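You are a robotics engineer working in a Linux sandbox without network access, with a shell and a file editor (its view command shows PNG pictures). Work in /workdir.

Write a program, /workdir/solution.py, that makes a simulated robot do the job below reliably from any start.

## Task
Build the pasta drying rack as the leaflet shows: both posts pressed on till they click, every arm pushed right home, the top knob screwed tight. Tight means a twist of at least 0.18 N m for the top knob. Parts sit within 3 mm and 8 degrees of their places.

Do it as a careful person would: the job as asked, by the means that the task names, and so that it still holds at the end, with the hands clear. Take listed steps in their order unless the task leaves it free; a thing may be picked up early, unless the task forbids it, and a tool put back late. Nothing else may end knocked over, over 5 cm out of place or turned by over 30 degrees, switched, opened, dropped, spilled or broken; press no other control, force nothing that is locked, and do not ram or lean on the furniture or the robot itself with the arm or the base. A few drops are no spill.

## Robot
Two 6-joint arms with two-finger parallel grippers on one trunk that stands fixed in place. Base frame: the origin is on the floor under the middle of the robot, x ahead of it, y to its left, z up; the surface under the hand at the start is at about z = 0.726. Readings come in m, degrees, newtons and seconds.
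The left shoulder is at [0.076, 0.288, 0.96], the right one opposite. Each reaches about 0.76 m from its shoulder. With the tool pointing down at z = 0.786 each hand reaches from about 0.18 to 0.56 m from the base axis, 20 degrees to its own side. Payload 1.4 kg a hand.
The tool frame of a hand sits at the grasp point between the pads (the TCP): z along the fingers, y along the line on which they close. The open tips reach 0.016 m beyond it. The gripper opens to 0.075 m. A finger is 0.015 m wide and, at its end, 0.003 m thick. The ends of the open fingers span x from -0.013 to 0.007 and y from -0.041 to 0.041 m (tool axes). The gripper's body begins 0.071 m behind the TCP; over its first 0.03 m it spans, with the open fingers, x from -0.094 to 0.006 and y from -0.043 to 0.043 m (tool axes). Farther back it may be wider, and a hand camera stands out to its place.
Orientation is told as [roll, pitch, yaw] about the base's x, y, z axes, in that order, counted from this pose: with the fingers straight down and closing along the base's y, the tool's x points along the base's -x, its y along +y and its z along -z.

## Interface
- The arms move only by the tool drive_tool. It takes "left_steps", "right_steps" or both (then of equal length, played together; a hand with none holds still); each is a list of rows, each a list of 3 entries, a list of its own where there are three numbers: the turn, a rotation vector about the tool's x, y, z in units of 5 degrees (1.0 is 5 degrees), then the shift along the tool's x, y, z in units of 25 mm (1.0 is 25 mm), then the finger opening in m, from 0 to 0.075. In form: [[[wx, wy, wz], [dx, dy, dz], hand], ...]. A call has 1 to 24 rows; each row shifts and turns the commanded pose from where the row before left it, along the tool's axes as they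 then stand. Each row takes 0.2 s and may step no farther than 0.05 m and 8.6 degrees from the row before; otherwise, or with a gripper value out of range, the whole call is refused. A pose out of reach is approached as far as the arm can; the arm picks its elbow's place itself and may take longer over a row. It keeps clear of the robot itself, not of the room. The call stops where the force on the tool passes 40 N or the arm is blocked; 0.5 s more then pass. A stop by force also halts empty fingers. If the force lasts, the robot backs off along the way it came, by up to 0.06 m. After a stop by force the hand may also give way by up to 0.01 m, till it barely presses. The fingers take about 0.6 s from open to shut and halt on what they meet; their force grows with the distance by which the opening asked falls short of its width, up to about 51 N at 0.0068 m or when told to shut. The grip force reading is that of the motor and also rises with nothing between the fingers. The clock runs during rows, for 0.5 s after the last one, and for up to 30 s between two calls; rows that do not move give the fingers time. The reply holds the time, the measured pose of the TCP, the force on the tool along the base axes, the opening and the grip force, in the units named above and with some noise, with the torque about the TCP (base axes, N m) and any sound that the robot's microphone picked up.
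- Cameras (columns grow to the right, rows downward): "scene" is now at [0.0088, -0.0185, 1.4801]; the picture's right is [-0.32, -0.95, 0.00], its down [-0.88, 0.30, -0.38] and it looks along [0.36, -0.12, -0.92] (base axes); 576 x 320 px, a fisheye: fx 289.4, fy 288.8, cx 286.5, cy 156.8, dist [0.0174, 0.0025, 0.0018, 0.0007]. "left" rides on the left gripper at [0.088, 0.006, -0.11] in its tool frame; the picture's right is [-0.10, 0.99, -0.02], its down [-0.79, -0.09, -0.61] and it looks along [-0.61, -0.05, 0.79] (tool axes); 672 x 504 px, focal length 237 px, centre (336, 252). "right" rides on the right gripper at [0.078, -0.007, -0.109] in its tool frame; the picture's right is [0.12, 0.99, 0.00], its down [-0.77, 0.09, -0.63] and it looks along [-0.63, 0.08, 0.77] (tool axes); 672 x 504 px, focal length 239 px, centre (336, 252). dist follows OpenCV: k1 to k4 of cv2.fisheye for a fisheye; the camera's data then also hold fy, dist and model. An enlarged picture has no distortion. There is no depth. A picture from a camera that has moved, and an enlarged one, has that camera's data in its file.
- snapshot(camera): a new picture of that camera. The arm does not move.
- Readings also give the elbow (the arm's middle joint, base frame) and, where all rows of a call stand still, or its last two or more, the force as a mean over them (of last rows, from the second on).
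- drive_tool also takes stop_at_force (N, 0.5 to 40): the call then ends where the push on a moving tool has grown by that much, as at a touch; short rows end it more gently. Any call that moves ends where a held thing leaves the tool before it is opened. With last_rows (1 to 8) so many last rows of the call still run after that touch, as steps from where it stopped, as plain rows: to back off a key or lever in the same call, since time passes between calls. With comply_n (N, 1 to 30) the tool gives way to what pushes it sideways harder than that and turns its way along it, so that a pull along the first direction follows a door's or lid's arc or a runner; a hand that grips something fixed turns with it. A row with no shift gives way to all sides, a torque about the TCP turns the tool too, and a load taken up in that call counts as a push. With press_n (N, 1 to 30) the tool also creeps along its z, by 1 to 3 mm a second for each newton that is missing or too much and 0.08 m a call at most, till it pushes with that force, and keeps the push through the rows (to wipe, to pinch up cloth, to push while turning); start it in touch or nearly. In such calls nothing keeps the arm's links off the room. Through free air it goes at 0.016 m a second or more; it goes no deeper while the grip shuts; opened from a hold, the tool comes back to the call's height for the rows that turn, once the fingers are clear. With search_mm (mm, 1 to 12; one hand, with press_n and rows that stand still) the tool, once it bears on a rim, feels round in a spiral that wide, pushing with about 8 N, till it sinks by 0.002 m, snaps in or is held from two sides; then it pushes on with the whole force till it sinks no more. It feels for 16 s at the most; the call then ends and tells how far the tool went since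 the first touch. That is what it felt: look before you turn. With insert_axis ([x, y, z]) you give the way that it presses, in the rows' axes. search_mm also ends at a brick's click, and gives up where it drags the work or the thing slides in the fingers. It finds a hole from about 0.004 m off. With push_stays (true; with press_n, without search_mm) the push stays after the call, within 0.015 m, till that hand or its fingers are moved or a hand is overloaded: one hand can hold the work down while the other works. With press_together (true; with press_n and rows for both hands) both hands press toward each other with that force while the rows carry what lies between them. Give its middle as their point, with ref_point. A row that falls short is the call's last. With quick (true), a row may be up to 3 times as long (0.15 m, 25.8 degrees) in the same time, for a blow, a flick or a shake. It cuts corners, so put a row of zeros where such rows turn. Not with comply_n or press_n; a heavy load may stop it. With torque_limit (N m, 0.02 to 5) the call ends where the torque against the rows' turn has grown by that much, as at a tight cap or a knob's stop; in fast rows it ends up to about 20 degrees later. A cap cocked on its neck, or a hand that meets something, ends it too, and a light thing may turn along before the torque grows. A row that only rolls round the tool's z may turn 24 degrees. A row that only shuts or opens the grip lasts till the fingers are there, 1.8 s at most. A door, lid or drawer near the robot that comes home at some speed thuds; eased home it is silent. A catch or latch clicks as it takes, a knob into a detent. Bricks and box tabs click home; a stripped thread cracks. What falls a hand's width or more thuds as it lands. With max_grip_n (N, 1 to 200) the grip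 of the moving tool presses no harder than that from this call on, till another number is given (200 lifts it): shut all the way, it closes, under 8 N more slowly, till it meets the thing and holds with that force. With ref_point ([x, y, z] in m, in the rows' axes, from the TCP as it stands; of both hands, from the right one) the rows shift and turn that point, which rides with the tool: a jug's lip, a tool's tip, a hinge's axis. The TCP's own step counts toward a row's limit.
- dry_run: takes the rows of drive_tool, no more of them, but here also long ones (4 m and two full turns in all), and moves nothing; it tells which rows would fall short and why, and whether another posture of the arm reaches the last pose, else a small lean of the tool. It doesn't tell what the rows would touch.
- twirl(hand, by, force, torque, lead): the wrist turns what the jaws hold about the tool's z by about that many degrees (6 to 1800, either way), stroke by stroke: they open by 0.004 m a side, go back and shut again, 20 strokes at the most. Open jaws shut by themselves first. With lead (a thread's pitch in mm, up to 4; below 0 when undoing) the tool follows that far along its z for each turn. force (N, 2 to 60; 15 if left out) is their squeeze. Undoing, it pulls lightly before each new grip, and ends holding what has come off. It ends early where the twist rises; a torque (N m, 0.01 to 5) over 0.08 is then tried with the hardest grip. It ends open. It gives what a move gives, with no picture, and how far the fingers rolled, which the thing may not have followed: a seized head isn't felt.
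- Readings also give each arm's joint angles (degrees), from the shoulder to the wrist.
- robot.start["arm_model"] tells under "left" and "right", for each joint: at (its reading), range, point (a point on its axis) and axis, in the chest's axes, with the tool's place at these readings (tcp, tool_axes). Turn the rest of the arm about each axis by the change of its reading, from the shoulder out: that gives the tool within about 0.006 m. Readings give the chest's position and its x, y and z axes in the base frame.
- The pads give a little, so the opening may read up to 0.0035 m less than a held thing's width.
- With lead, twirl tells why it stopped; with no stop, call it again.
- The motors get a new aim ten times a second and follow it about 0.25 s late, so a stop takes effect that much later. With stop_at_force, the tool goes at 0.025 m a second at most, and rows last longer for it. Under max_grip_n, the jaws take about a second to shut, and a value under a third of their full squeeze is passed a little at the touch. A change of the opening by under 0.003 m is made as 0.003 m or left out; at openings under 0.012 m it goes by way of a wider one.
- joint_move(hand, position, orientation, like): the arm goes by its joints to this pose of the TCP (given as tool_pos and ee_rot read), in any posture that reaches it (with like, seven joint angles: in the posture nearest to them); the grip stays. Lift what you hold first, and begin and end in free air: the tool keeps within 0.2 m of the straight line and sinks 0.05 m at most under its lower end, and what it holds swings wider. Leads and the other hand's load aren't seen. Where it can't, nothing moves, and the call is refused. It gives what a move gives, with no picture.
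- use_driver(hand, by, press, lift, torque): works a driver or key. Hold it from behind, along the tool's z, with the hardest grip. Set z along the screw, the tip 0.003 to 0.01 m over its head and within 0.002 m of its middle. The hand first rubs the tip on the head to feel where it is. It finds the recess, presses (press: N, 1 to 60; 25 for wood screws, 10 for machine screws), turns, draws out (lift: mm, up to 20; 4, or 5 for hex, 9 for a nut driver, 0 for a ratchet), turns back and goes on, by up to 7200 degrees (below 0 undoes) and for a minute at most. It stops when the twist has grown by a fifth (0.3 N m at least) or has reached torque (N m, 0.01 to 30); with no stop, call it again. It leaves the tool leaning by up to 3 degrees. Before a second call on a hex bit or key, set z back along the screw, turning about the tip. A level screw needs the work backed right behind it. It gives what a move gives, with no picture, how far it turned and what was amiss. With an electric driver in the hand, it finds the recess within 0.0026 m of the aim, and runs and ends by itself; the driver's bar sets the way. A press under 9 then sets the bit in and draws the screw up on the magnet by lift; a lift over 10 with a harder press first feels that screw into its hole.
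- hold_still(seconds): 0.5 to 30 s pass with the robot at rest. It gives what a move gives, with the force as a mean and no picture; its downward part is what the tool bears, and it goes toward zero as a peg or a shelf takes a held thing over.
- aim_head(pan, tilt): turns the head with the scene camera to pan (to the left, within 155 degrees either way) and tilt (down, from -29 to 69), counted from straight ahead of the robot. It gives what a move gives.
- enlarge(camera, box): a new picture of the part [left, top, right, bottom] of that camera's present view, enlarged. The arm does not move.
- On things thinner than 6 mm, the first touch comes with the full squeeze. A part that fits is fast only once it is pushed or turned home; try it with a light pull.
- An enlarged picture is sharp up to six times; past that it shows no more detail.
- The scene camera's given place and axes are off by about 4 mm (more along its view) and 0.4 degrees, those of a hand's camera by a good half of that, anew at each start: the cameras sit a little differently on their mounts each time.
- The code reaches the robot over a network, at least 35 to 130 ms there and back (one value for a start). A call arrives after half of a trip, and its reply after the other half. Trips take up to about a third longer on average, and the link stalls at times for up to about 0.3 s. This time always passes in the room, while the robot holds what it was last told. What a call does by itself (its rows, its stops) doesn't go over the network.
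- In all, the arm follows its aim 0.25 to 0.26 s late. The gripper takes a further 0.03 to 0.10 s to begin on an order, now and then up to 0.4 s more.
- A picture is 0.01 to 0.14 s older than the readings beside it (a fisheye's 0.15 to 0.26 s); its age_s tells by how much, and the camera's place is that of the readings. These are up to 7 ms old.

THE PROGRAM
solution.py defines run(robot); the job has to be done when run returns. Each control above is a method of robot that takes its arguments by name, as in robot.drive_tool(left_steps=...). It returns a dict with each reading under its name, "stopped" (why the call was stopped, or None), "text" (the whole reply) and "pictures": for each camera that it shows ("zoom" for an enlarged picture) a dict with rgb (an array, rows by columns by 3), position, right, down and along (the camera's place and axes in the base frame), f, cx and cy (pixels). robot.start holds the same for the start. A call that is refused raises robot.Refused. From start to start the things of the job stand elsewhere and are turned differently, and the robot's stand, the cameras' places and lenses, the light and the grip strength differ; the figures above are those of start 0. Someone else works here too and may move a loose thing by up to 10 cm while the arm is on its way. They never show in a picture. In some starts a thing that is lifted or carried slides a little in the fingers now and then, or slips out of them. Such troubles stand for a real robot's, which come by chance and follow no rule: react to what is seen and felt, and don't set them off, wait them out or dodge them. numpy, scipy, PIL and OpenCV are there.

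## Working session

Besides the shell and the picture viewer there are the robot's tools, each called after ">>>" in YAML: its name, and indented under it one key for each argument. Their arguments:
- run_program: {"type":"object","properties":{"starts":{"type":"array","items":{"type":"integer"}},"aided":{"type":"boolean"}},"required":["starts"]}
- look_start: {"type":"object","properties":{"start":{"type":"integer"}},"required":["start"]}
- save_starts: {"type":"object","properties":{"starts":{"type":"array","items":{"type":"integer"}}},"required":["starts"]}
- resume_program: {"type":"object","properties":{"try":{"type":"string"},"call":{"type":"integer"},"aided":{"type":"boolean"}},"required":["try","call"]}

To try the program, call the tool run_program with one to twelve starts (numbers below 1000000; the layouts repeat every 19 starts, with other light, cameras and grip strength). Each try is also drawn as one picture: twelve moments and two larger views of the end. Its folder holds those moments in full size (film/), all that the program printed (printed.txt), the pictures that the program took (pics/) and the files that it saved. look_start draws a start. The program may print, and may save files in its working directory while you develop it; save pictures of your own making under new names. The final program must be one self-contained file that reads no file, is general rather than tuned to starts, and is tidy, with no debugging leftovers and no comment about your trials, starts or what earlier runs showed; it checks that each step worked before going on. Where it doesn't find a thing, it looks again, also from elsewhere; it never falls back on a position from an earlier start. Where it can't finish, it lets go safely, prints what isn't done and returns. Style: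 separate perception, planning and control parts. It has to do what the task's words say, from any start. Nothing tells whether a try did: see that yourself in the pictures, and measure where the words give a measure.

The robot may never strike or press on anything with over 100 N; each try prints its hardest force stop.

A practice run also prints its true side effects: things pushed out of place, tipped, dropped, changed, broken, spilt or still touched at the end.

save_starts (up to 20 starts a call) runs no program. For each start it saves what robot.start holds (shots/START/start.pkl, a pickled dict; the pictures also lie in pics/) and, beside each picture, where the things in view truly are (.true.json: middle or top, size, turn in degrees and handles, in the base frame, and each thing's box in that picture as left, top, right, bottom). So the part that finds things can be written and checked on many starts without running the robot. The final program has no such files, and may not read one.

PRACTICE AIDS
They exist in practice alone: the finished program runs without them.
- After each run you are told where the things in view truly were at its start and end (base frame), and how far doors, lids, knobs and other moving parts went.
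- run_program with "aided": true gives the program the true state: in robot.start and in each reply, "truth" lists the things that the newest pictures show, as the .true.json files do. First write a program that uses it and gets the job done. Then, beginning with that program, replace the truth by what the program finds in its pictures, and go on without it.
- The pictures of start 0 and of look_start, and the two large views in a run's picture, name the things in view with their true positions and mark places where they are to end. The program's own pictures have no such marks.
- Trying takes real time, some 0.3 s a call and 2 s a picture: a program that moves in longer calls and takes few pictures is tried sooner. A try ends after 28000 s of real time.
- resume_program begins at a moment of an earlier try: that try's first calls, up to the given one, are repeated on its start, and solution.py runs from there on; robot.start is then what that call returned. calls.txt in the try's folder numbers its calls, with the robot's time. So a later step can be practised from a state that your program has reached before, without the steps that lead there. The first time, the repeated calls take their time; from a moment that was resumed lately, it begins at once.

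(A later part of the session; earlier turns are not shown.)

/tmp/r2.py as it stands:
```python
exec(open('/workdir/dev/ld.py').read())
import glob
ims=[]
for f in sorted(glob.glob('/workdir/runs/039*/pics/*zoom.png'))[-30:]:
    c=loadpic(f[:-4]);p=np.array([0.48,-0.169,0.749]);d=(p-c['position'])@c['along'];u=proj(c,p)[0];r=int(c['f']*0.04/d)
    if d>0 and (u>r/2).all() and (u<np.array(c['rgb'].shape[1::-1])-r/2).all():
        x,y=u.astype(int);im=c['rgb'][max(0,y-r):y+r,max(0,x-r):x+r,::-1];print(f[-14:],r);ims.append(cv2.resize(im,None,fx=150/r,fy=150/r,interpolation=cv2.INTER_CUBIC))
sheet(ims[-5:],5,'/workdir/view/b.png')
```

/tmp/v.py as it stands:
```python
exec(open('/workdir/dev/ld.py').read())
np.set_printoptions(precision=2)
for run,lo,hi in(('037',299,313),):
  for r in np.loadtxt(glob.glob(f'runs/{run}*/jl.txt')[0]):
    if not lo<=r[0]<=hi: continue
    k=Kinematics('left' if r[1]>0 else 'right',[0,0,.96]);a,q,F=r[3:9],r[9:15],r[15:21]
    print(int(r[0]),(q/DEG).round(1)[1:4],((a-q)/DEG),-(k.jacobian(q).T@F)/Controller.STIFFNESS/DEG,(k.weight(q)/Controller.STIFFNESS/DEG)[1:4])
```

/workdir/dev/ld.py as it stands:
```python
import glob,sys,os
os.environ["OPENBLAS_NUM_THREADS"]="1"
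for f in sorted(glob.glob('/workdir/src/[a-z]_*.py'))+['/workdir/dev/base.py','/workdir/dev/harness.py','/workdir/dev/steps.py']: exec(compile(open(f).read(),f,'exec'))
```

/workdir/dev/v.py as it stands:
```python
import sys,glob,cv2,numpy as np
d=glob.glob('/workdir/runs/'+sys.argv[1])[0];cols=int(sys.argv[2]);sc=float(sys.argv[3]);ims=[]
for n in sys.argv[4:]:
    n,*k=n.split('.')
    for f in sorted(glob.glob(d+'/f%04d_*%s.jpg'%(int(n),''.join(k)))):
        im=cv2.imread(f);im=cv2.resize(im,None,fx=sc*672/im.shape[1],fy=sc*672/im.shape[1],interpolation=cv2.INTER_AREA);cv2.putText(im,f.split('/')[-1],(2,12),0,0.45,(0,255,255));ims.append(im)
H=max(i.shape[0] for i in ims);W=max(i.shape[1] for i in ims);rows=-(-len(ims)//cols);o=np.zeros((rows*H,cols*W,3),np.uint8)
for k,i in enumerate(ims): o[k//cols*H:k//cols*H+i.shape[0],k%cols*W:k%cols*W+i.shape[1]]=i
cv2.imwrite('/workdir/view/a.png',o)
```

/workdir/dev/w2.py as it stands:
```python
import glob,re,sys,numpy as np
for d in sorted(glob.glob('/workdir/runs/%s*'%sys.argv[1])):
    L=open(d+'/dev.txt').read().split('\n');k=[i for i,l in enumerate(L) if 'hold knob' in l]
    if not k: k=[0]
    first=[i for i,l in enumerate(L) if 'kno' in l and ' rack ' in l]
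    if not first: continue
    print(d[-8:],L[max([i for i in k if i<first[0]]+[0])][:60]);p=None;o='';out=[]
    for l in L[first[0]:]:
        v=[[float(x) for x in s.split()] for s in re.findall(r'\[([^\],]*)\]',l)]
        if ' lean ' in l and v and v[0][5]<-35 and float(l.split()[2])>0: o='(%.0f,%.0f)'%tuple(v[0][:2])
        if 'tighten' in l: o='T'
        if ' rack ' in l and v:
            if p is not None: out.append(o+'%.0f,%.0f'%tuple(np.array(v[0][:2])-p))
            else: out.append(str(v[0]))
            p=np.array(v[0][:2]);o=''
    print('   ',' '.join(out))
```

```bash
cd /workdir && python dev/w2.py 050 2>&1 | tail -20; dev/lg 050_start191 | awk -F'[# ]' '$2>=95 && $2<=270' | grep -v -E " tap |creep" | cut -c1-220
```

```text
start190 #889 hold knob right 1.3 24.8 tilt 135 48 [ 0.483 -0.169  0.
    [346.1, 4.7, 749.7] (6,2)0,0 (6,2)-0,-0 (5,2)-0,-0 (6,2)-0,-0 (5,2)-1,-1 (5,2)-3,-2 (3,2)-1,-1 (3,3)-1,-1 (2,3)-0,-0 (1,3)0,0 (1,2)-1,-0 (1,3)-0,0 (1,3)-0,0 (1,3)-0,0 (1,4)-0,0 (1,4)-0,0 (1,4)-0,0 (1,4)-0,0 (1,4)-0,0 (0,4)-0,0 (1,4)0,0 (3,10)-2,6 (3,10)-2,4 T-8,2
start193 #912 hold knob right 1.6 26.0 tilt 135 50 [ 0.419 -0.253  0.
    [337.3, -72.4, 752.8] (6,2)-1,-0 (5,1)-0,-0 (5,2)-0,-0 (5,2)-0,-0 (6,2)-0,-0 (5,1)-0,-0 (5,1)0,-0 (5,1)-0,-0 (4,1)-0,-0 (4,2)0,0 (5,1)-0,-0 (5,1)0,-0 (4,1)-0,-0 (5,1)0,-0 (5,1)-0,-0 (5,1)0,-0 (5,1)-0,-0 (4,0)0,-0 (5,1)0,-0 (5,0)0,-0 (4,0)-0,-0 (5,0)-0,-0 (4,0)0,-0 (5,1)0,-0 (5,1)0,-0 (5,1)0,1 T-1,2
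start194 #965 hold knob right 1.0 26.3 tilt 145 48 [ 0.384 -0.381  0.
    [301.0, -109.7, 753.5] (6,3)-3,-5 (6,3)0,-0 (5,3)0,0 (4,3)-0,-0 (5,3)-0,-0 (5,3)-0,-0 (4,4)-0,-0 (4,3)-0,0 (4,3)-1,-1 (4,2)0,-0 (4,2)-1,-1 (3,3)-1,-2 (2,3)-0,-0 (2,2)-0,-0 (2,2)-0,-0 (2,2)-0,-1 (2,2)-1,-1 (2,2)0,-0 (1,2)-0,-0 (2,2)-0,-0 (2,2)-0,-0 (1,4)-2,1 (2,6)-0,3 T-3,-1
start195 #895 hold knob right 1.4 25.0 tilt 135 48 [0.566 0.014 0.74 
    [366.8, 107.7, 742.0] (1,2)-0,-0 (3,2)0,0 (2,3)0,-0 (3,2)0,0 (2,3)0,-0 (2,3)0,0 (2,2)0,0 (2,3)0,0 (1,3)0,0 (2,3)0,0 (2,3)0,0 (1,3)0,0 (1,3)-0,-0 (2,3)0,0 (2,3)0,0 (1,4)0,0 (2,4)0,1 (1,4)0,0 (3,4)0,1 (3,4)0,0 (3,4)-0,0 (3,4)0,1 (2,4)-0,-2 T-2,7
start198 #1049 hold knob right 1.2 26.0 tilt 145 48 [ 0.474 -0.179  0
    [329.4, 66.5, 742.6] (5,2)-0,-0 (6,2)-1,-1 (5,1)-0,-1 (3,2)-0,-0 (4,1)-0,-0 (4,1)-0,-0 (3,2)-0,-0 (3,2)0,-0 (4,2)-1,-2 (3,2)-0,0 (3,2)-0,-0 (3,2)-0,0 (2,2)-0,-0 (2,2)-1,-1 (2,2)-0,0 (1,2)-0,-1 (2,2)-0,-0 (2,2)0,-0 (0,2)-0,-0 (1,2)-0,-0 (1,8)-5,4 (1,8)-1,2 T-0,-2
start199 #936 hold knob left 1.0 25.9 tilt 135 49 [0.517 0.417 0.746]
    [403.4, 94.3, 749.2] (1,4)-0,0 (1,4)0,0 (1,4)-0,0 (1,4)0,0 (-0,4)0,-0 (0,4)0,0 (0,4)-0,0 (1,4)-0,-0 (0,4)-0,0 (1,4)-0,-0 (0,4)-0,0 (-0,4)0,0 (1,4)0,-0 (-0,4)-0,0 (-0,4)0,0 (-1,4)-0,0 (-0,4)-0,0 (-1,5)0,-0 (-1,4)0,-0 (-0,4)0,-0 (-0,4)0,0 (-0,4)0,-0 (-1,4)-0,-0 (-1,5)0,-0 (-1,4)0,0 (0,6)2,1 (4,6)5,-2 T6,3
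start200 #1104 hold knob right 1.2 26.3 tilt 145 48 [ 0.524 -0.188  0
    [357.7, -30.9, 751.7] (3,1)-0,-0 (2,2)-0,0 (2,2)0,0 (2,2)-0,-0 (3,2)0,0 (2,2)-0,-0 (2,2)0,0 (2,2)0,0 (2,2)-0,0 (2,2)0,0 (3,2)-0,0 (2,2)0,0 (3,2)-0,-0 (3,2)0,0 (3,2)0,0 (2,2)0,0 (3,2)-0,-0 (2,2)0,0 (3,2)0,0 (3,2)0,0 (3,2)0,0 (2,2)0,0 (3,2)0,0 (2,2)0,0 (2,2)0,0 (3,4)-1,2 (4,4)0,1 T-3,2
start208 #866 hold knob right 1.0 25.8 tilt 135 49 [ 0.534 -0.18   0.
    [354.2, -56.0, 754.2] (7,0)-4,-2 (4,0)-1,0 (4,0)-0,-0 (3,0)-1,-0 (4,0)-1,-0 (3,1)-0,-0 (3,0)-0,-0 (3,1)-1,-1 (3,1)0,0 (2,1)-0,0 (3,1)0,0 (2,0)-0,0 (2,1)-0,0 (1,1)0,0 (2,1)-0,0 (2,2)0,0 (3,2)-0,0 (2,1)-1,-1 (1,2)-0,0 (0,1)-1,-0 (0,2)-0,0 (0,2)-0,0 (4,6)-1,6 T-5,2
#96 lean 0 True [0.7 0.1 12.8 0.2 -0.2 -0.2] [-5.29 1.23 1.09]
#97 lean 2.0 True [1. -0.2 12.8 0.2 -0.5 1.8] [-4.85 1.32 2.95]
#98 lean 4 True [-1.3 6.6 2.6 1.5 0.5 -1.9] [4.23 -1.47 -1.34]
#99 lean 0 True [-1. 4.3 2.1 1. 0.4 -1.9] [-0.18 -0.5 1.31]
#101 look 0.84(233)/0.88(213) 0.96(68)/0.91(173) [-0.2 0.1 2.5 1.2 0.3 -3.9] doubt 0.20 [322.5 -141.5 758.5]
#102 lean 2 True [-0.7 0.4 1.3 0.4 -0.1 -0.1] [-5.1 1.34 3.8 ]
#103 lean 6 True [-0.6 -0.4 0.9 0.1 0. 0. ] [-0.56 0.11 9.32]
#104 lean 10 True [-0.8 -0.5 0.5 -0. 0. -0. ] [0.97 0.01 11.87]
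#105 lean 14 True [-0.4 -1.1 0.7 -0.1 0. -0. ] [2.32 -1.79 16.89]
#106 lean 18 True [-0.3 -1. 0.6 -0.1 -0.1 -0. ] [2.4 -0.27 20.31]
#107 drive_tool {'heard': 'snap'}
#107 lean 22 True [-0.6 -1.1 -0.3 -0.1 -0. -0.1] [0.53 0.59 23.35]
#108 lean 11.0 True [-0.9 -0.5 -0. -0. 0. -0.1] [2.78 -0.08 11. ]
#109 lean 0 True [0.9 0.5 0.5 0.1 -0.3 -0.1] [2.99 -0.9 0.96]
#113 rack 0.97(147)/0.91(418) [323.2 -140.4 758.4] lon-0.0(0.95,0.85,107)
#115 checkpoint long2 t=369 cpu=51
#115 hold hub right 0.6 20.9 tilt 140 70 [0.526 -0.271 0.75 ]
#118 locate hub 0.93(239) 0.93(251) 0.93 [4.1 -2. -0.1 0.3 0.6 -0.1]
#122 take hub (([0.5, -0.1, -1.1, -0.4, 0.5, -0.2]), 0.0517)
#123 drive_tool {'stopped': 'stopped in row 8 (right hand): the held thing left the tool; the commanded pose is now the measured one', 'stopped in row 8 (right hand)': 'the held thing left t
#123 Trouble: stopped in row 8 (right hand): the held thing left the tool; the commanded pose is now the measured one
#123 checkpoint trouble123 t=379 cpu=51
#134 find turn [0.76 0.76 0.77 0.89 0.9 0.89 0.9 0.9 0.89 0.9 0.85 0.84 0.82 0.79 0.77]
#134 recovered {}
#134 hold hub right 1.4 21.6 tilt 160 70 [0.525 -0.27 0.747]
#137 locate hub 0.93(238) 0.93(250) 0.93 [2.7 -0.7 3.2 0.2 0.3 -0.1]
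#142 take hub (([1.1, -0. , 0. , 1. , -0.3, -0.1]), 0.0517)
#144 in hand hub 0.91 [-0.6 0.1 0.7 -0. 0. -0.2]
#147 in hand hub 0.91 [-0.1 0. 0. -0. -0. -0. ]
#149 look 0.95(257)/0.93(404) 0.94(239)/0.84(94) [-4.2 -1.3 59.3 0.4 0.5 -0. ] doubt 0.33 [323. -140.4 758.3]
#156 look 0.95(205)/0.93(352) 0.95(239)/0.84(85) [1.2 0.7 40.4 0.6 0.4 -0.2] doubt 0.36 [323.3 -140.4 758.2]
#162 look 0.95(202)/0.93(349) 0.94(239)/0.86(86) [-0. -0.4 39.2 0.4 1. -0.1] doubt 0.35 [323.3 -140.4 758.2]
#166 lean 0 True [0.3 0.2 29.7 -0. 0. -0.1] [3.97 2.57 1.79]
#167 lean 0 True [0. -0.3 29.6 0.1 0. -0.2] [1.93 1.7 0.33]
#169 look 0.96(160)/0.94(330) 0.93(239)/0.85(69) [0.5 -0. 29.7 0. 0.1 0.2] doubt 0.44 [323.1 -140.5 758.2]
#170 lean 2 True [0.3 0.1 23.9 -0. -0.1 0.1] [2.5 1.59 2.43]
#171 lean 2 True [-0.2 0.4 17. -0.1 -0.1 0.2] [1.35 0.75 2.12]
#172 lean 2 True [-0.4 0.3 11.8 0. 0. 0.1] [0.39 0.56 2.87]
#173 lean 2 True [-0.1 0.2 7.1 0.1 0.1 0.1] [0.3 0.55 2.59]
#174 lean 2 True [0. 0.9 3.7 0.1 0.1 0.2] [0.37 -0.08 2.47]
#175 lean 2 True [-0.4 0.4 -1.4 -0. -0.1 0.1] [0.06 0.53 2.52]
#176 lean 2 True [-0.1 0.6 -1.7 -0. -0. 0.2] [-0.51 -0.51 3.37]
#177 lean 6 True [0.2 0.3 -1.5 -0. -0.1 0.1] [-1.36 -1.04 7.37]
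#178 lean 3.0 True [-0.3 0.4 -1.4 -0.1 -0. 0.1] [-1.45 -0.6 3.96]
#179 lean 0 True [-0.1 -0.1 -0.4 -0.1 -0.1 0.1] [-4.47 -2.32 -2.57]
#183 rack 0.97(358)/0.93(384) [322.6 -140.6 758.1] lon0.0 hub0.4(0.95,0.96,232)
#185 checkpoint hub3 t=495 cpu=57
#185 face 9.571091742177934 [3.683 2.633 -0. ]
#185 hold hub left 0.1 16.9 tilt 140 70 [0.323 -0.14 0.913]
#189 rack 0.94(289)/0.92(489) [322.4 -140.8 758.2] lon0.0 hub0.3
#193 take hub (([-1.6, -0. , 0.1, -0.4, -0.4, 0.2]), 0.0517)
#199 rack 0.95(289)/0.93(349) [322.9 -139.5 758.1] lon0.1 hub0.1
#201 face 0.9897595550165404 [3.354 1.856 -0. ]
#201 hold arm left 0.6 97.2 tilt 220 29 [0.397 -0.025 0.757]
#203 hold arm right 3.0 81.9 tilt 110 29 [0.311 -0.31 0.757]
#206 locate arm 0.96(122) 0.84(472) 0.96 [-0.3 3. 1.9 0.1 -0.2 0.5]
#207 locate arm 0.98(128) 0.95(475) 0.98 [-1.5 -0. -0.7 0.1 0.1 0.3]
#214 take arm (([0.1, 0.5, 0.2, 0.5, 0.3, -0. ]), 0.0099) (([-0.3, -0.1, -0.3, -0.3, -0.2, 0. ]), 0.0099)
#216 in hand arm 0.95 [26. 1.1 2.6 0.6 -10.5 -0.1]
#217 in hand arm 0.95 [-3.4 -0.4 1.8 -0.1 2.3 -0.1]
#221 in hand arm 0.96 [-0.4 -0.5 0.2 -0.1 0.2 -0.2]
#224 in hand arm 0.95 [-0.7 -0.1 0.1 -0.2 0.4 0.1]
#226 look 0.82(231)/0.93(563) 0.68(82)/0.34(74) [-3.2 -6.8 40.7 -1.8 1.2 -0.7] doubt 0.46 [322.5 -139.7 758.2]
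#227 in hand arm 0.96 [-0.2 -0.1 -0.1 -0. 0.1 -0. ]
#229 look 0.82(231)/0.93(564) 0.69(81)/0.40(74) [-3.6 -7. 40.7 -1.8 1.3 -0.8] doubt 0.42 [322.5 -139.7 758.2]
#229 Trouble: the arm and its seat aren't both seen
#229 checkpoint trouble229 t=557 cpu=60
#243 find turn [0.72 0.73 0.79 0.86 0.93 0.94 0.94 0.94 0.94 0.94 0.93 0.79 0.75 0.72 0.72]
#243 recovered {}
#243 face 1.3882311772819476 [3.437 2.018 -0. ]
#247 in hand arm 0.96 [-0.4 -0.2 -0.1 -0.1 0.1 -0. ]
#250 in hand arm 0.93 [-0.6 -0.1 0.2 -0.1 0.4 0. ]
#252 look 0.81(213)/0.93(563) 0.68(79)/0.46(74) [-2.2 -6.1 41.3 -1.3 1.3 -0.6] doubt 0.44 [322.5 -139.7 758.2]
#253 in hand arm 0.96 [-0.6 -0.3 0.1 -0.1 0.2 -0.1]
#255 look 0.81(213)/0.93(564) 0.68(75)/0.47(74) [-2.4 -6.2 41.3 -1.4 1.4 -0.7] doubt 0.48 [322.5 -139.7 758.2]
#255 Trouble: the arm and its seat aren't both seen
#255 checkpoint trouble255 t=604 cpu=64
#257 Trouble: there is no place for the arm
#257 checkpoint trouble257 t=608 cpu=65
#258 Trouble: there is no place for the arm
#258 checkpoint trouble258 t=610 cpu=65
#259 Trouble: there is no place for the arm
#259 checkpoint trouble259 t=612 cpu=66
#260 Trouble: there is no place for the arm
#260 checkpoint trouble260 t=614 cpu=66
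#261 Trouble: there is no place for the arm
#261 checkpoint trouble261 t=616 cpu=66
#266 in hand arm 0.95 [3. -0.2 0.8 -0. -1.1 -0.1]
```

```bash
cd /workdir && python dev/v.py runs/050_start191 2 1.0 226 227 2>&1 | tail -3; for s in 190 193 194 195 198 199 200 208; do echo "== $s"; dev/lg 050_start$s | grep -E "tighten|snap|click" | cut -c1-160; done
```

```text
    d=glob.glob('/workdir/runs/'+sys.argv[1])[0];cols=int(sys.argv[2]);sc=float(sys.argv[3]);ims=[]
      ~~~~~~~~~~~~~~~~~~~~~~~~~~~~~~~~~~~~~~~^^^
IndexError: list index out of range
== 190
#99 drive_tool {'heard': 'snap'}
#535 drive_tool {'heard': 'snap'}
#1187 tighten 16 0.11 [0.37 0.32 0.41 0.4 0.42 0.46 0.48]
== 193
#128 drive_tool {'heard': 'snap'}
#540 drive_tool {'heard': 'snap'}
#1224 tighten 16 0.1 [0.38 0.29 0.35 0.43 0.45 0.45 0.5 ]
== 194
#128 drive_tool {'heard': 'snap'}
#569 drive_tool {'heard': 'snap'}
#1230 tighten 16 0.11 [0.33 0.36 0.4 0.42 0.43 0.47 0.39]
== 195
#119 drive_tool {'heard': 'snap'}
#534 drive_tool {'heard': 'snap'}
#1168 tighten 16 0.1 [0.31 0.33 0.38 0.39 0.45 0.44 0.48]
== 198
#88 drive_tool {'heard': 'snap'}
#706 drive_tool {'heard': 'snap'}
#1333 tighten 16 0.12 [0.31 0.37 0.39 0.43 0.42 0.42 0.45]
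== 199
#147 drive_tool {'heard': 'snap'}
#574 drive_tool {'heard': 'snap'}
#1226 tighten 16 0.1 [0.33 0.38 0.41 0.46 0.46 0.45 0.49]
== 200
#112 drive_tool {'heard': 'snap'}
#734 drive_tool {'heard': 'snap'}
#1418 tighten 16 0.1 [0.33 0.37 0.45 0.45 0.48 0.49 0.47]
== 208
#129 drive_tool {'heard': 'snap'}
#523 drive_tool {'heard': 'snap'}
#1148 tighten 16 0.1 [0.35 0.37 0.41 0.44 0.47 0.48 0.46]
```

View /workdir/view/a.png

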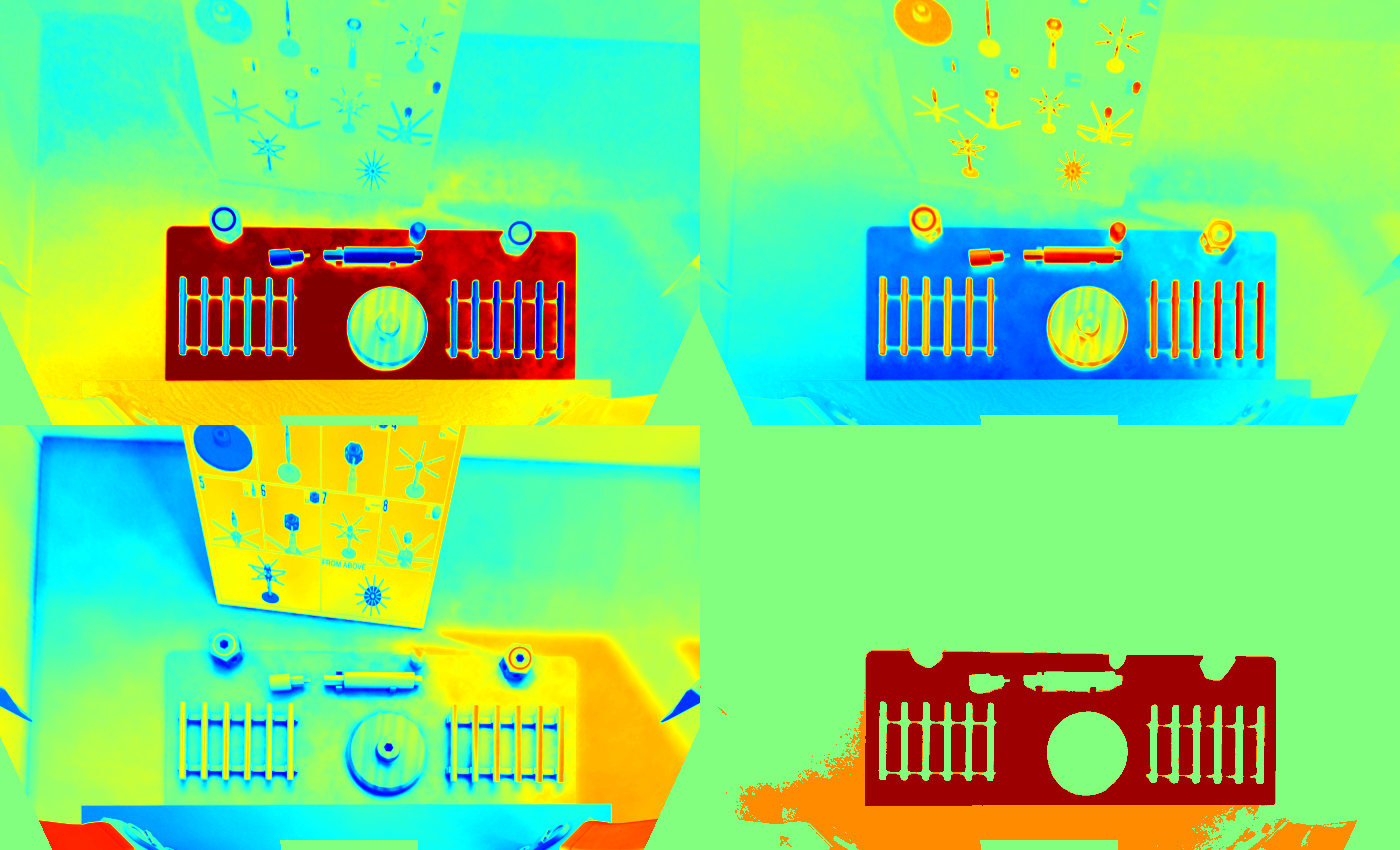

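```bash
cd /workdir && python dev/v.py 050_start191 2 1.0 226 2>&1 | tail -3
```

```text
(no output)
```

View /workdir/view/a.png

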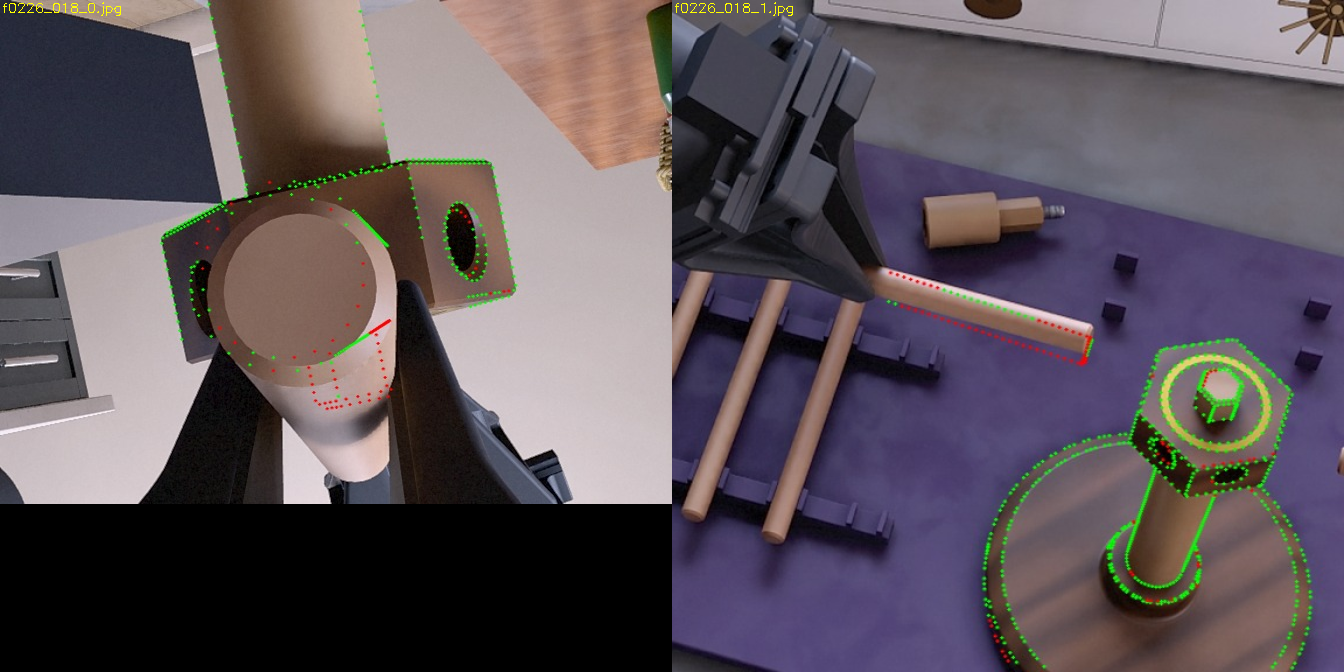

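```bash
cd /workdir && sed -n 214,228p runs/050_start191/calls.txt | cut -c1-200; ls runs/050_start191/pics | grep zoom.png | wc -l; cat dev/mz.py; cat dev/r2.py; cat dev/ld.py
```

```text
214 327.8 s drive_tool
215 330.2 s drive_tool
216 330.2 s enlarge
217 331.0 s enlarge
218 336.8 s drive_tool
219 337.8 s drive_tool
220 338.6 s joint_move
221 338.6 s enlarge
222 343.9 s drive_tool
223 344.7 s joint_move
224 344.8 s enlarge
225 344.9 s enlarge
226 344.9 s enlarge
227 345.2 s enlarge
228 345.2 s enlarge
82
import cv2,glob,numpy as np,sys
# usage: mz.py run pattern cols [scale] [from] [to]
run=sorted(glob.glob(f'/workdir/runs/{sys.argv[1]}*'))[-1]
f=sorted(glob.glob(f'{run}/{sys.argv[2]}'),key=lambda s:(len(s.split('/')[-1].split('_')[0]),s));c=int(sys.argv[3]);sc=float(sys.argv[4]) if len(sys.argv)>4 else 1
if len(sys.argv)>5: f=f[int(sys.argv[5]):int(sys.argv[6]) if len(sys.argv)>6 else None]
i=[cv2.resize(cv2.imread(x),None,fx=sc,fy=sc,interpolation=cv2.INTER_AREA) for x in f]
H=max(a.shape[0] for a in i);W=max(a.shape[1] for a in i)
o=np.zeros((H*((len(i)+c-1)//c),W*c,3),np.uint8)
for k,a in enumerate(i):
    cv2.putText(a,f[k].split('/')[-1][:-4],(3,14),0,0.45,(0,255,255),1)
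    o[k//c*H:k//c*H+a.shape[0],k%c*W:k%c*W+a.shape[1]]=a
cv2.imwrite('/workdir/view/a.png',o);print(len(f),o.shape)
exec(open('dev/ld.py').read())
S=pickle.load(open('shots/0/start.pkl','rb'));ims=[]
for a in sys.argv[1:]:
    r,ns=a.split(':')
    for n in ns.split(','):
        fit,w=_U(open(sorted(glob.glob('runs/*%s/k%04d*'%(r,int(n))))[0],'rb')).load()
        for h in w.hands: h.tool.shape=Hand(h.name,S).tool.shape;h.fingers[0].shape=finger_shape(1);h.fingers[1].shape=finger_shape(-1)
        w.kit.resize(w.kit.mm/MM)
        h=[h for h in w.hands if h.camera is fit.pictures[0].camera][0];m=h.mate
        a=(m.offset/units(1,1)).round(1);fit.undo();b=(m.offset/units(1,1)).round(1);fit.run()
        print(r,n,'prior',b[:3],'old',a[:3],'new',(m.offset/units(1,1)).round(1),sup(fit,w.rack,[m.part]))
        ims.append(draw(fit,fit.pictures[0]))
sheet(ims,4,sc=0.6*672/ims[0].shape[1])
import glob,sys,os
os.environ["OPENBLAS_NUM_THREADS"]="1"
for f in sorted(glob.glob('/workdir/src/[a-z]_*.py'))+['/workdir/dev/base.py','/workdir/dev/harness.py','/workdir/dev/steps.py']: exec(compile(open(f).read(),f,'exec'))
```

```bash
cd /workdir && cat src/d_vision.py; sed -n 1,225p src/e_survey.py | grep -n "def best_fit" ; awk '/^def best_fit/,/^class Survey/' src/e_survey.py
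```

```text
# ======================================================================================
# Perception: fitting the edges of modelled bodies to pictures
# ======================================================================================


class Picture:
    """An undistorted picture with its camera."""

    def __init__(self, data, camera):
        self.rgb, self.camera = data["rgb"], camera
        self.f, self.centre = data["f"], np.array([data["cx"], data["cy"]]) - 0.5
        self.size = np.array(self.rgb.shape[1::-1])
        self.blockers, self._levels = [], {}

    def project(self, points):
        local = place(inv(self.camera.world), points)
        return self.f * local[..., :2] / np.maximum(local[..., 2:], 1e-4) + self.centre

    def rays(self, pixels):
        plane = (np.asarray(pixels, float) - self.centre) / self.f
        return unit(np.concatenate([plane, np.ones_like(plane[..., :1])], -1) @ self.camera.world[:3, :3].T)

    def at_height(self, pixels, z):
        eye, rays = self.camera.world[:3, 3], self.rays(pixels)
        return eye + rays * (z - eye[2]) / rays[..., 2:]

    def shows(self, pixels, border=3):
        return ((pixels > border) & (pixels < self.size - border)).all(-1)

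    def sample(self, blur, pixels):
        if blur not in self._levels:
            self._levels[blur] = cv2.GaussianBlur(self.rgb.astype(np.float32), (0, 0), blur)
        maps = np.asarray(pixels, np.float32).reshape(len(pixels), -1, 2)
        values = cv2.remap(self._levels[blur], maps, None, cv2.INTER_LINEAR, borderMode=cv2.BORDER_REPLICATE)
        return values.reshape(np.shape(pixels)[:-1] + (3,))


def tone(rgb):
    """Brightness and two colour differences, logarithmic so that shade doesn't matter."""
    return np.log(rgb + 25) @ np.float32([[1 / 3, 1, -0.5], [1 / 3, 0, 1], [1 / 3, -1, -0.5]])


class Trace:
    """The edge samples of one body that one picture should show."""

    def __init__(self, picture, body, blockers, most=260):
        self.picture, self.body = picture, body
        eye, T = picture.camera.world[:3, 3], body.world
        points, tangents, outward, weight = body.shape.outline(place(inv(T), eye))
        world = place(T, points)
        keep = np.flatnonzero(picture.shows(picture.project(world)))
        for other in [*blockers, *picture.blockers]:
            if len(keep):
                back, ends = inv(other.world), world[keep] + (other is body) * 2 * MM * unit(eye - world[keep])
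                keep = keep[~other.shape.hides(place(back, eye), place(back, ends), other.shape.slack)]
        self.seen = len(keep)
        if len(keep) > most:
            keep = keep[np.linspace(0, len(keep) - 1, most).astype(int)]
        self.points, self.weight = points[keep], weight[keep]
        self.pixels = self.project()
        along = unit(picture.project(place(T, self.points + 1e-4 * tangents[keep])) - self.pixels)
        outside = picture.project(place(T, self.points + 1e-4 * outward[keep])) - self.pixels
        self.normal = along[:, ::-1] * (1, -1)
        self.normal[(self.normal * outside).sum(1) < 0] *= -1
        self.rim = np.abs(tangents[keep, 2]) < 0.5
        self.per_mm = picture.f * MM / np.median(norm(world[keep] - eye)) if len(keep) else 1.0

    def __len__(self):
        return len(self.points)

    def project(self):
        return self.picture.project(place(self.body.world, self.points))

    def strength(self, before, after, inside):
        """How much a step of colour looks like this body's edge, from 0 to 1."""
        step = np.square(after - before).sum(-1)
        value = 0.6 * step / (step + 0.035 ** 2) + 0.4 * step / (step + 0.2 ** 2)
        if self.body.shape.pale:
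            value = value * np.clip((inside[..., 1] - 0.02) / 0.15, 0.15, 1)
        return value

    def shift_scores(self, shifts, stride):
        """The summed edge strength under the samples for each shift of them all in the picture."""
        blur = 1.0 if stride < 2 else 2.0 if stride < 4 else 3.5
        some = slice(None, None, 1 + len(self) // 130)
        at, normal = self.pixels[some, None] + shifts, self.normal[some, None] * 1.5 * blur
        before, after = (tone(self.picture.sample(blur, at + k * normal)) for k in (-1, 1))
        return self.weight[some] @ self.strength(before, after, before) * some.step

    def search(self, reach, offset=(0, 0)):
        """Finds the strongest few edges along each sample's normal, within reach pixels."""
        blur = 1.0 if reach < 9 else 1.5
        steps = np.arange(-int(reach) - 4, int(reach) + 5)
        self.anchor = self.pixels + offset
        line = self.anchor[:, None] + self.normal[:, None] * steps[:, None]
        side = self.normal[:, None, ::-1] * (1, -1) * min(2.0, 0.5 * self.per_mm)
        rgb = sum(self.picture.sample(blur, line + k * side) for k in (-1, 0, 1)) / 3
        colour = tone(rgb)
        inside = rgb[:, (-5 < steps) & (steps < -1)].mean((1, 2))
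        self.lit = np.clip(np.minimum((245 - inside) / 20, (inside - 15) / 25 if self.body.shape.pale else 1), 0.15, 1)
        slope, wide = norm(colour[:, 4:-2] - colour[:, 2:-4]), norm(colour[:, 8:] - colour[:, :-8]) / 4
        value = self.strength(colour[:, 2:-6], colour[:, 6:-2], colour[:, 1:-7])
        value *= (slope[:, 1:-1] >= slope[:, :-2]) & (slope[:, 1:-1] > slope[:, 2:]) & self.picture.shows(line[:, 4:-4])
        value *= np.clip(2 * (slope[:, 1:-1] / (wide + 1e-6) - 1), 0.1, 1)
        step = rgb[:, 6:-2] - rgb[:, 2:-6]
        bulge = rgb[:, 3:-5] + rgb[:, 4:-4] + rgb[:, 5:-3] - 1.5 * (rgb[:, 6:-2] + rgb[:, 2:-6])
        exact = steps[4:-4] - np.clip(1.5 * (bulge * step).sum(-1) / (np.square(step).sum(-1) + 1e-6), -1.2, 1.2)
        best = np.argsort(-value, 1)[:, :4]
        self.values = np.take_along_axis(value, best, 1)
        self.offsets = np.where(self.values > 0, np.take_along_axis(exact, best, 1), 0)

    def match(self, tolerance, at=None):
        """For each sample: how far off the likeliest edge lies, in pixels, and how far it is to be trusted."""
        now = ((self.project() - self.anchor) * self.normal).sum(1, keepdims=True)
        trust = self.values / (1 + ((self.offsets - (now if at is None else at)) / tolerance) ** 2) ** 2
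        pick = trust.argmax(1)[:, None]
        return np.take_along_axis(self.offsets - now, pick, 1)[:, 0], np.take_along_axis(trust, pick, 1)[:, 0]

    def jacobian(self, free):
        """How the samples move along their normals when the free nodes are nudged."""
        camera, points = self.picture.camera.world, place(self.body.world, self.points)
        local = place(inv(camera), points)
        slope = np.c_[self.normal, -(self.normal * local[:, :2]).sum(1) / local[:, 2]]
        slope = (slope * self.picture.f / local[:, 2:]) @ camera[:3, :3].T
        J = np.zeros((len(self), 6 * len(free)))
        for i, node in enumerate(free):
            sign = (node in self.body.chain()) - (node in self.picture.camera.chain())
            if sign:
                T = node.world
                J[:, 6 * i:6 * i + 6] = sign * np.c_[slope @ T[:3, :3], np.cross(points - T[:3, 3], slope) @ T[:3, :3]]
        return J


class Fit:
    """Moves the free nodes until the bodies' edges lie on the edges in the pictures.

    free gives each such node the covariance of its present pose.
    """

    def __init__(self, pictures, bodies, free, blockers=()):
        self.pictures, self.bodies = pictures, bodies
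        self.blockers = list(dict.fromkeys([*bodies, *blockers]))
        nodes = [n for end in [*bodies, *(p.camera for p in pictures)] for n in end.chain()]
        self.free = [n for n in free if n in nodes]
        self.priors = [n.local for n in self.free]
        self.covariance = block_diag(*(free[n] + 1e-12 * np.eye(6) for n in self.free))
        self.stiffness = self.information = inv(self.covariance)
        self.traces = []

    def _trace(self):
        traces = (Trace(p, b, self.blockers) for p in self.pictures for b in self.bodies)
        self.traces = [t for t in traces if len(t) > 3]

    def _mover(self, trace):
        """The nearest free node that can move this body in its picture by much."""
        body, camera = trace.body.chain(), trace.picture.camera.chain()
        loose = [n for n, variances in zip(self.free, np.diag(self.covariance).reshape(-1, 6)) if variances[:3].sum() > (0.4 * MM) ** 2]
        return next((n for n in body + camera if n in loose and (n in body) != (n in camera)), None)

    def _capture(self):
        """Slides each group of bodies over each picture, as far as the priors allow, to where it fits best."""
        groups = {}
        for trace in self.traces:
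            groups.setdefault((trace.picture, self._mover(trace)), []).append(trace)
        for traces in groups.values():
            J = np.vstack([t.jacobian(self.free) for t in traces])
            sigma = np.sqrt(np.percentile((J @ self.covariance * J).sum(1), 80)) + 0.5
            stride = float(np.clip(0.9 * traces[0].per_mm, max(1.5, sigma / 8), max(6, sigma / 8)))
            axis = np.arange(-np.ceil(2.5 * sigma / stride), np.ceil(2.5 * sigma / stride) + 1) * stride
            shifts = np.stack(np.meshgrid(axis, axis), -1).reshape(-1, 2)
            shifts = shifts[norm(shifts) <= axis[-1]]
            score = sum(t.shift_scores(shifts, stride) for t in traces) / sum(t.weight.sum() for t in traces)
            best = shifts[np.argmax(score - 0.012 * np.square(norm(shifts) / sigma))]
            for trace in traces:
                trace.search(np.clip(4 * trace.per_mm, 5, 24), best)

    def strain(self):
        return np.concatenate([gap(inv(prior) @ n.local) for prior, n in zip(self.priors, self.free)])

    def _step(self, tolerance_mm, at=None):
        self.information = self.stiffness.copy()
        pull = -self.stiffness @ self.strain()
        for trace in self.traces:
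            tolerance = np.hypot(tolerance_mm * trace.per_mm, 1.2)
            miss, trust = trace.match(tolerance, at)
            J = trace.jacobian(self.free)
            weighted = J.T * (trust * trace.weight / tolerance ** 2)
            self.information += weighted @ J
            pull += weighted @ miss
        for node, step in zip(self.free, np.linalg.solve(self.information, pull).reshape(-1, 6)):
            node.local = node.local @ nudge(step)

    def run(self, capture=True, tolerances=(1.5, 0.7, 0.3)):
        if capture:
            self._trace()
            self._capture()
            for at in (0, None, None):
                self._step(2.5, at)
        for tolerance in tolerances:
            self._trace()
            for trace in self.traces:
                trace.search(np.clip(2.5 * tolerance * trace.per_mm, 3, 20))
            for _ in range(4):
                self._step(tolerance)
        return self

    def undo(self):
        for node, prior in zip(self.free, self.priors):
            node.local = prior

    def support(self, bodies=None, picture=None, tolerance=0.5, rims=False):
        """The share of the expected edges (or only of those round the axis) that was found, and how many were expected."""
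        found = total = 0.0
        for trace in self.traces:
            if (bodies is None or trace.body in bodies) and picture in (None, trace.picture):
                trust = trace.match(tolerance * np.hypot(trace.per_mm, 4.0))[1]
                weight = trace.weight * trace.lit * (trace.rim | (not rims))
                found += np.minimum(trust / 0.5, 1) @ weight
                total += weight.sum()
        return found / max(total, 1), total

    def certainty(self, body, tolerance=0.5):
        """The body's support, but less where only its sides were found and not its ends."""
        ends, count = self.support([body], None, tolerance, True)
        return min(self.support([body], None, tolerance)[0], ends + 0.2 + (count < 6))

    def gauges(self, body):
        """Whether enough of a body's ends was found to tell where it is along its axis."""
        ends, count = self.support([body], rims=True)
        return ends > 0.5 and count >= 6

    def denies(self, body, least):
        """Whether enough of a body should show to tell that it isn't there."""
        return self.certainty(body) < least and self.support([body])[1] > 12

    def doubt(self, a, b, point):
        """The largest standard deviation of a point of body a as seen from body b."""
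        J = np.zeros((3, 6 * len(self.free)))
        for i, node in enumerate(self.free):
            T, sign = node.world, (node in a.chain()) - (b is not None and node in b.chain())
            J[:, 6 * i:6 * i + 6] = sign * np.c_[T[:3, :3], np.cross(T[:3, :3].T, point - T[:3, 3]).T]
        return np.sqrt(np.linalg.eigvalsh(J @ np.linalg.solve(self.information, J.T))[-1])


85:def best_fit(pictures, part, guesses, unsure, blockers, capture=True, favour=0):
def best_fit(pictures, part, guesses, unsure, blockers, capture=True, favour=0):
    """Fits a part from each guessed pose and leaves it where most edges agree, the first by favour. Returns their share."""
    results = []
    for guess in guesses:
        part.world = guess
        near = [p for p in pictures if p.shows(p.project(part.corners)).any()]
        fit = Fit(near, [part], {part: unsure(part)}, blockers).run(capture)
        bare = sum(Trace(p, part, [part]).seen for p in near)
        results.append((fit.certainty(part, 0.35) * min(1, 2 * sum(t.seen for t in fit.traces) / (bare + 1)), part.local))
    share, part.local = max(results, key=lambda result: result[0] + favour * (result is results[0]))
    return share


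def spun(T, count=4):
    """A six-sided part's pose turned about its own axis to all that look different."""
    return [T @ turn(2, k * np.pi / 3 / count) for k in range(count)]


def loose_spread(part):
    """How far a loose part may lie from a first guess: it may rest on the board's edge or on a rail."""
    tilt = {"foot": 0.3, "arm": 0.5, "long post": 1.0}.get(part.kind, 5.0)
    along = (0, 0, 8 * (part.shape.pale and abs(part.world[2, 2]) < 0.5))
    return part.level_spread(3, 0.25 * tilt, tilt, 8) + spread(along, (0, 0, 10))


class Survey:
```

```bash
cd /workdir && grep -n enlarge runs/050_start191/calls.txt | awk -F: '{print NR": "$2}' | sed -n 50,66p; python dev/mz.py 050_start191 'pics/*zoom.png' 3 0.7 50 59; sed -n 1,80p dev/harness.py
```

```text
50: 168 263.1 s enlarge
51: 169 263.1 s enlarge
52: 182 281.2 s enlarge
53: 183 281.3 s enlarge
54: 188 291.0 s enlarge
55: 189 291.1 s enlarge
56: 198 304.9 s enlarge
57: 199 304.9 s enlarge
58: 206 317.9 s enlarge
59: 207 318.1 s enlarge
60: 216 330.2 s enlarge
61: 217 331.0 s enlarge
62: 221 338.6 s enlarge
63: 224 344.8 s enlarge
64: 225 344.9 s enlarge
65: 226 344.9 s enlarge
66: 227 345.2 s enlarge
9 (1209, 1410, 3)

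class _P(pickle.Pickler):
    def persistent_id(s,o):
        if isinstance(o,Proxy): return 'robot'
        if isinstance(o,type) and globals().get(o.__name__) is o: return o.__name__
class _U(pickle.Unpickler):
    def persistent_load(s,p): return DEV.get('robot') if p=='robot' else globals()[p]
DEV={'n':0,'img':0};T0=time.time()
STD=('tool_pos','ee_rot','force','ft_torque','width','joint angles','elbow','chest','head pan','time_s','text','pictures','joints allow','truth','times; it has','stops so far','taken')
def log(*a):
    with open('dev.txt','a') as f: print('#%d'%DEV['n'],*a,file=f)
def say(*a): print('#%d'%DEV['n'],*a);log(*a)
class Proxy:
    def __init__(s,r): s._r=r;s.start=r.start;s.Refused=r.Refused;DEV['robot']=s
    def __getattr__(s,name):
        def f(**k):
            DEV['n']+=1;r=getattr(s._r,name)(**k)
            x={a:b for a,b in r.items() if b is not None and not any(t in a for t in STD)}
            if name=='drive_tool' and DEV.get('job'):
                with open('jl.txt','a') as f:
                    for h in DEV['job'].world.hands:
                        if h.name+'_steps' in k: print(DEV['n'],h.side,int(h.held is not None),*h.kinematics.inverse(h.aim),*h.kinematics.inverse(read_pose(r,h.name)),*r.get(h.name+'_mean force',r[h.name+'_force']),*r[h.name+'_ft_torque'],*np.delete(r[h.name+'_joint angles'],2),*r['chest position'],*np.ravel(r['chest axes']),file=f)
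            if x: (say if DEV.get('loud') else log)(name,str(x)[:500])
            return r
        return f
def save(job,tag):
    with open(f'ck_{tag}.pkl','wb') as f: _P(f).dump((DEV['n'],job))
    log('checkpoint',tag,'t=%.0f'%(time.time()-T0),'cpu=%.0f'%time.process_time())
def load(path):
    import glob
    with open(glob.glob('/workdir/runs/'+path.replace('/','*/ck_')+'.pkl')[0],'rb') as f: DEV['n'],job=_U(f).load()
    DEV['job']=job;upgrade(job)
    for h in job.world.hands:
        if not hasattr(h,'stiction'): h.stiction=np.tile([1.6, 1.2, 1.0, 1.15, 1.1, 1.2], (2, 1))
        if DEV.get('mock'): DEV['robot']._r.state(h)
    return job
def show(fit,tag=''):
    for i,p in enumerate(fit.pictures): cv2.imwrite('f%04d_%03d_%s%d.jpg'%(DEV['n'],DEV['img'],tag,i),draw(fit,p),[1,92])
    if DEV.get('keep',1):
        for p in fit.pictures: p._levels={}
        with open('k%04d_%03d_%s.pkl'%(DEV['n'],DEV['img'],tag),'wb') as f: _P(f).dump((fit,DEV['job'].world))
    DEV['img']+=1
def mm(T): return (gap(T)/units(1,1)).round(1)
```

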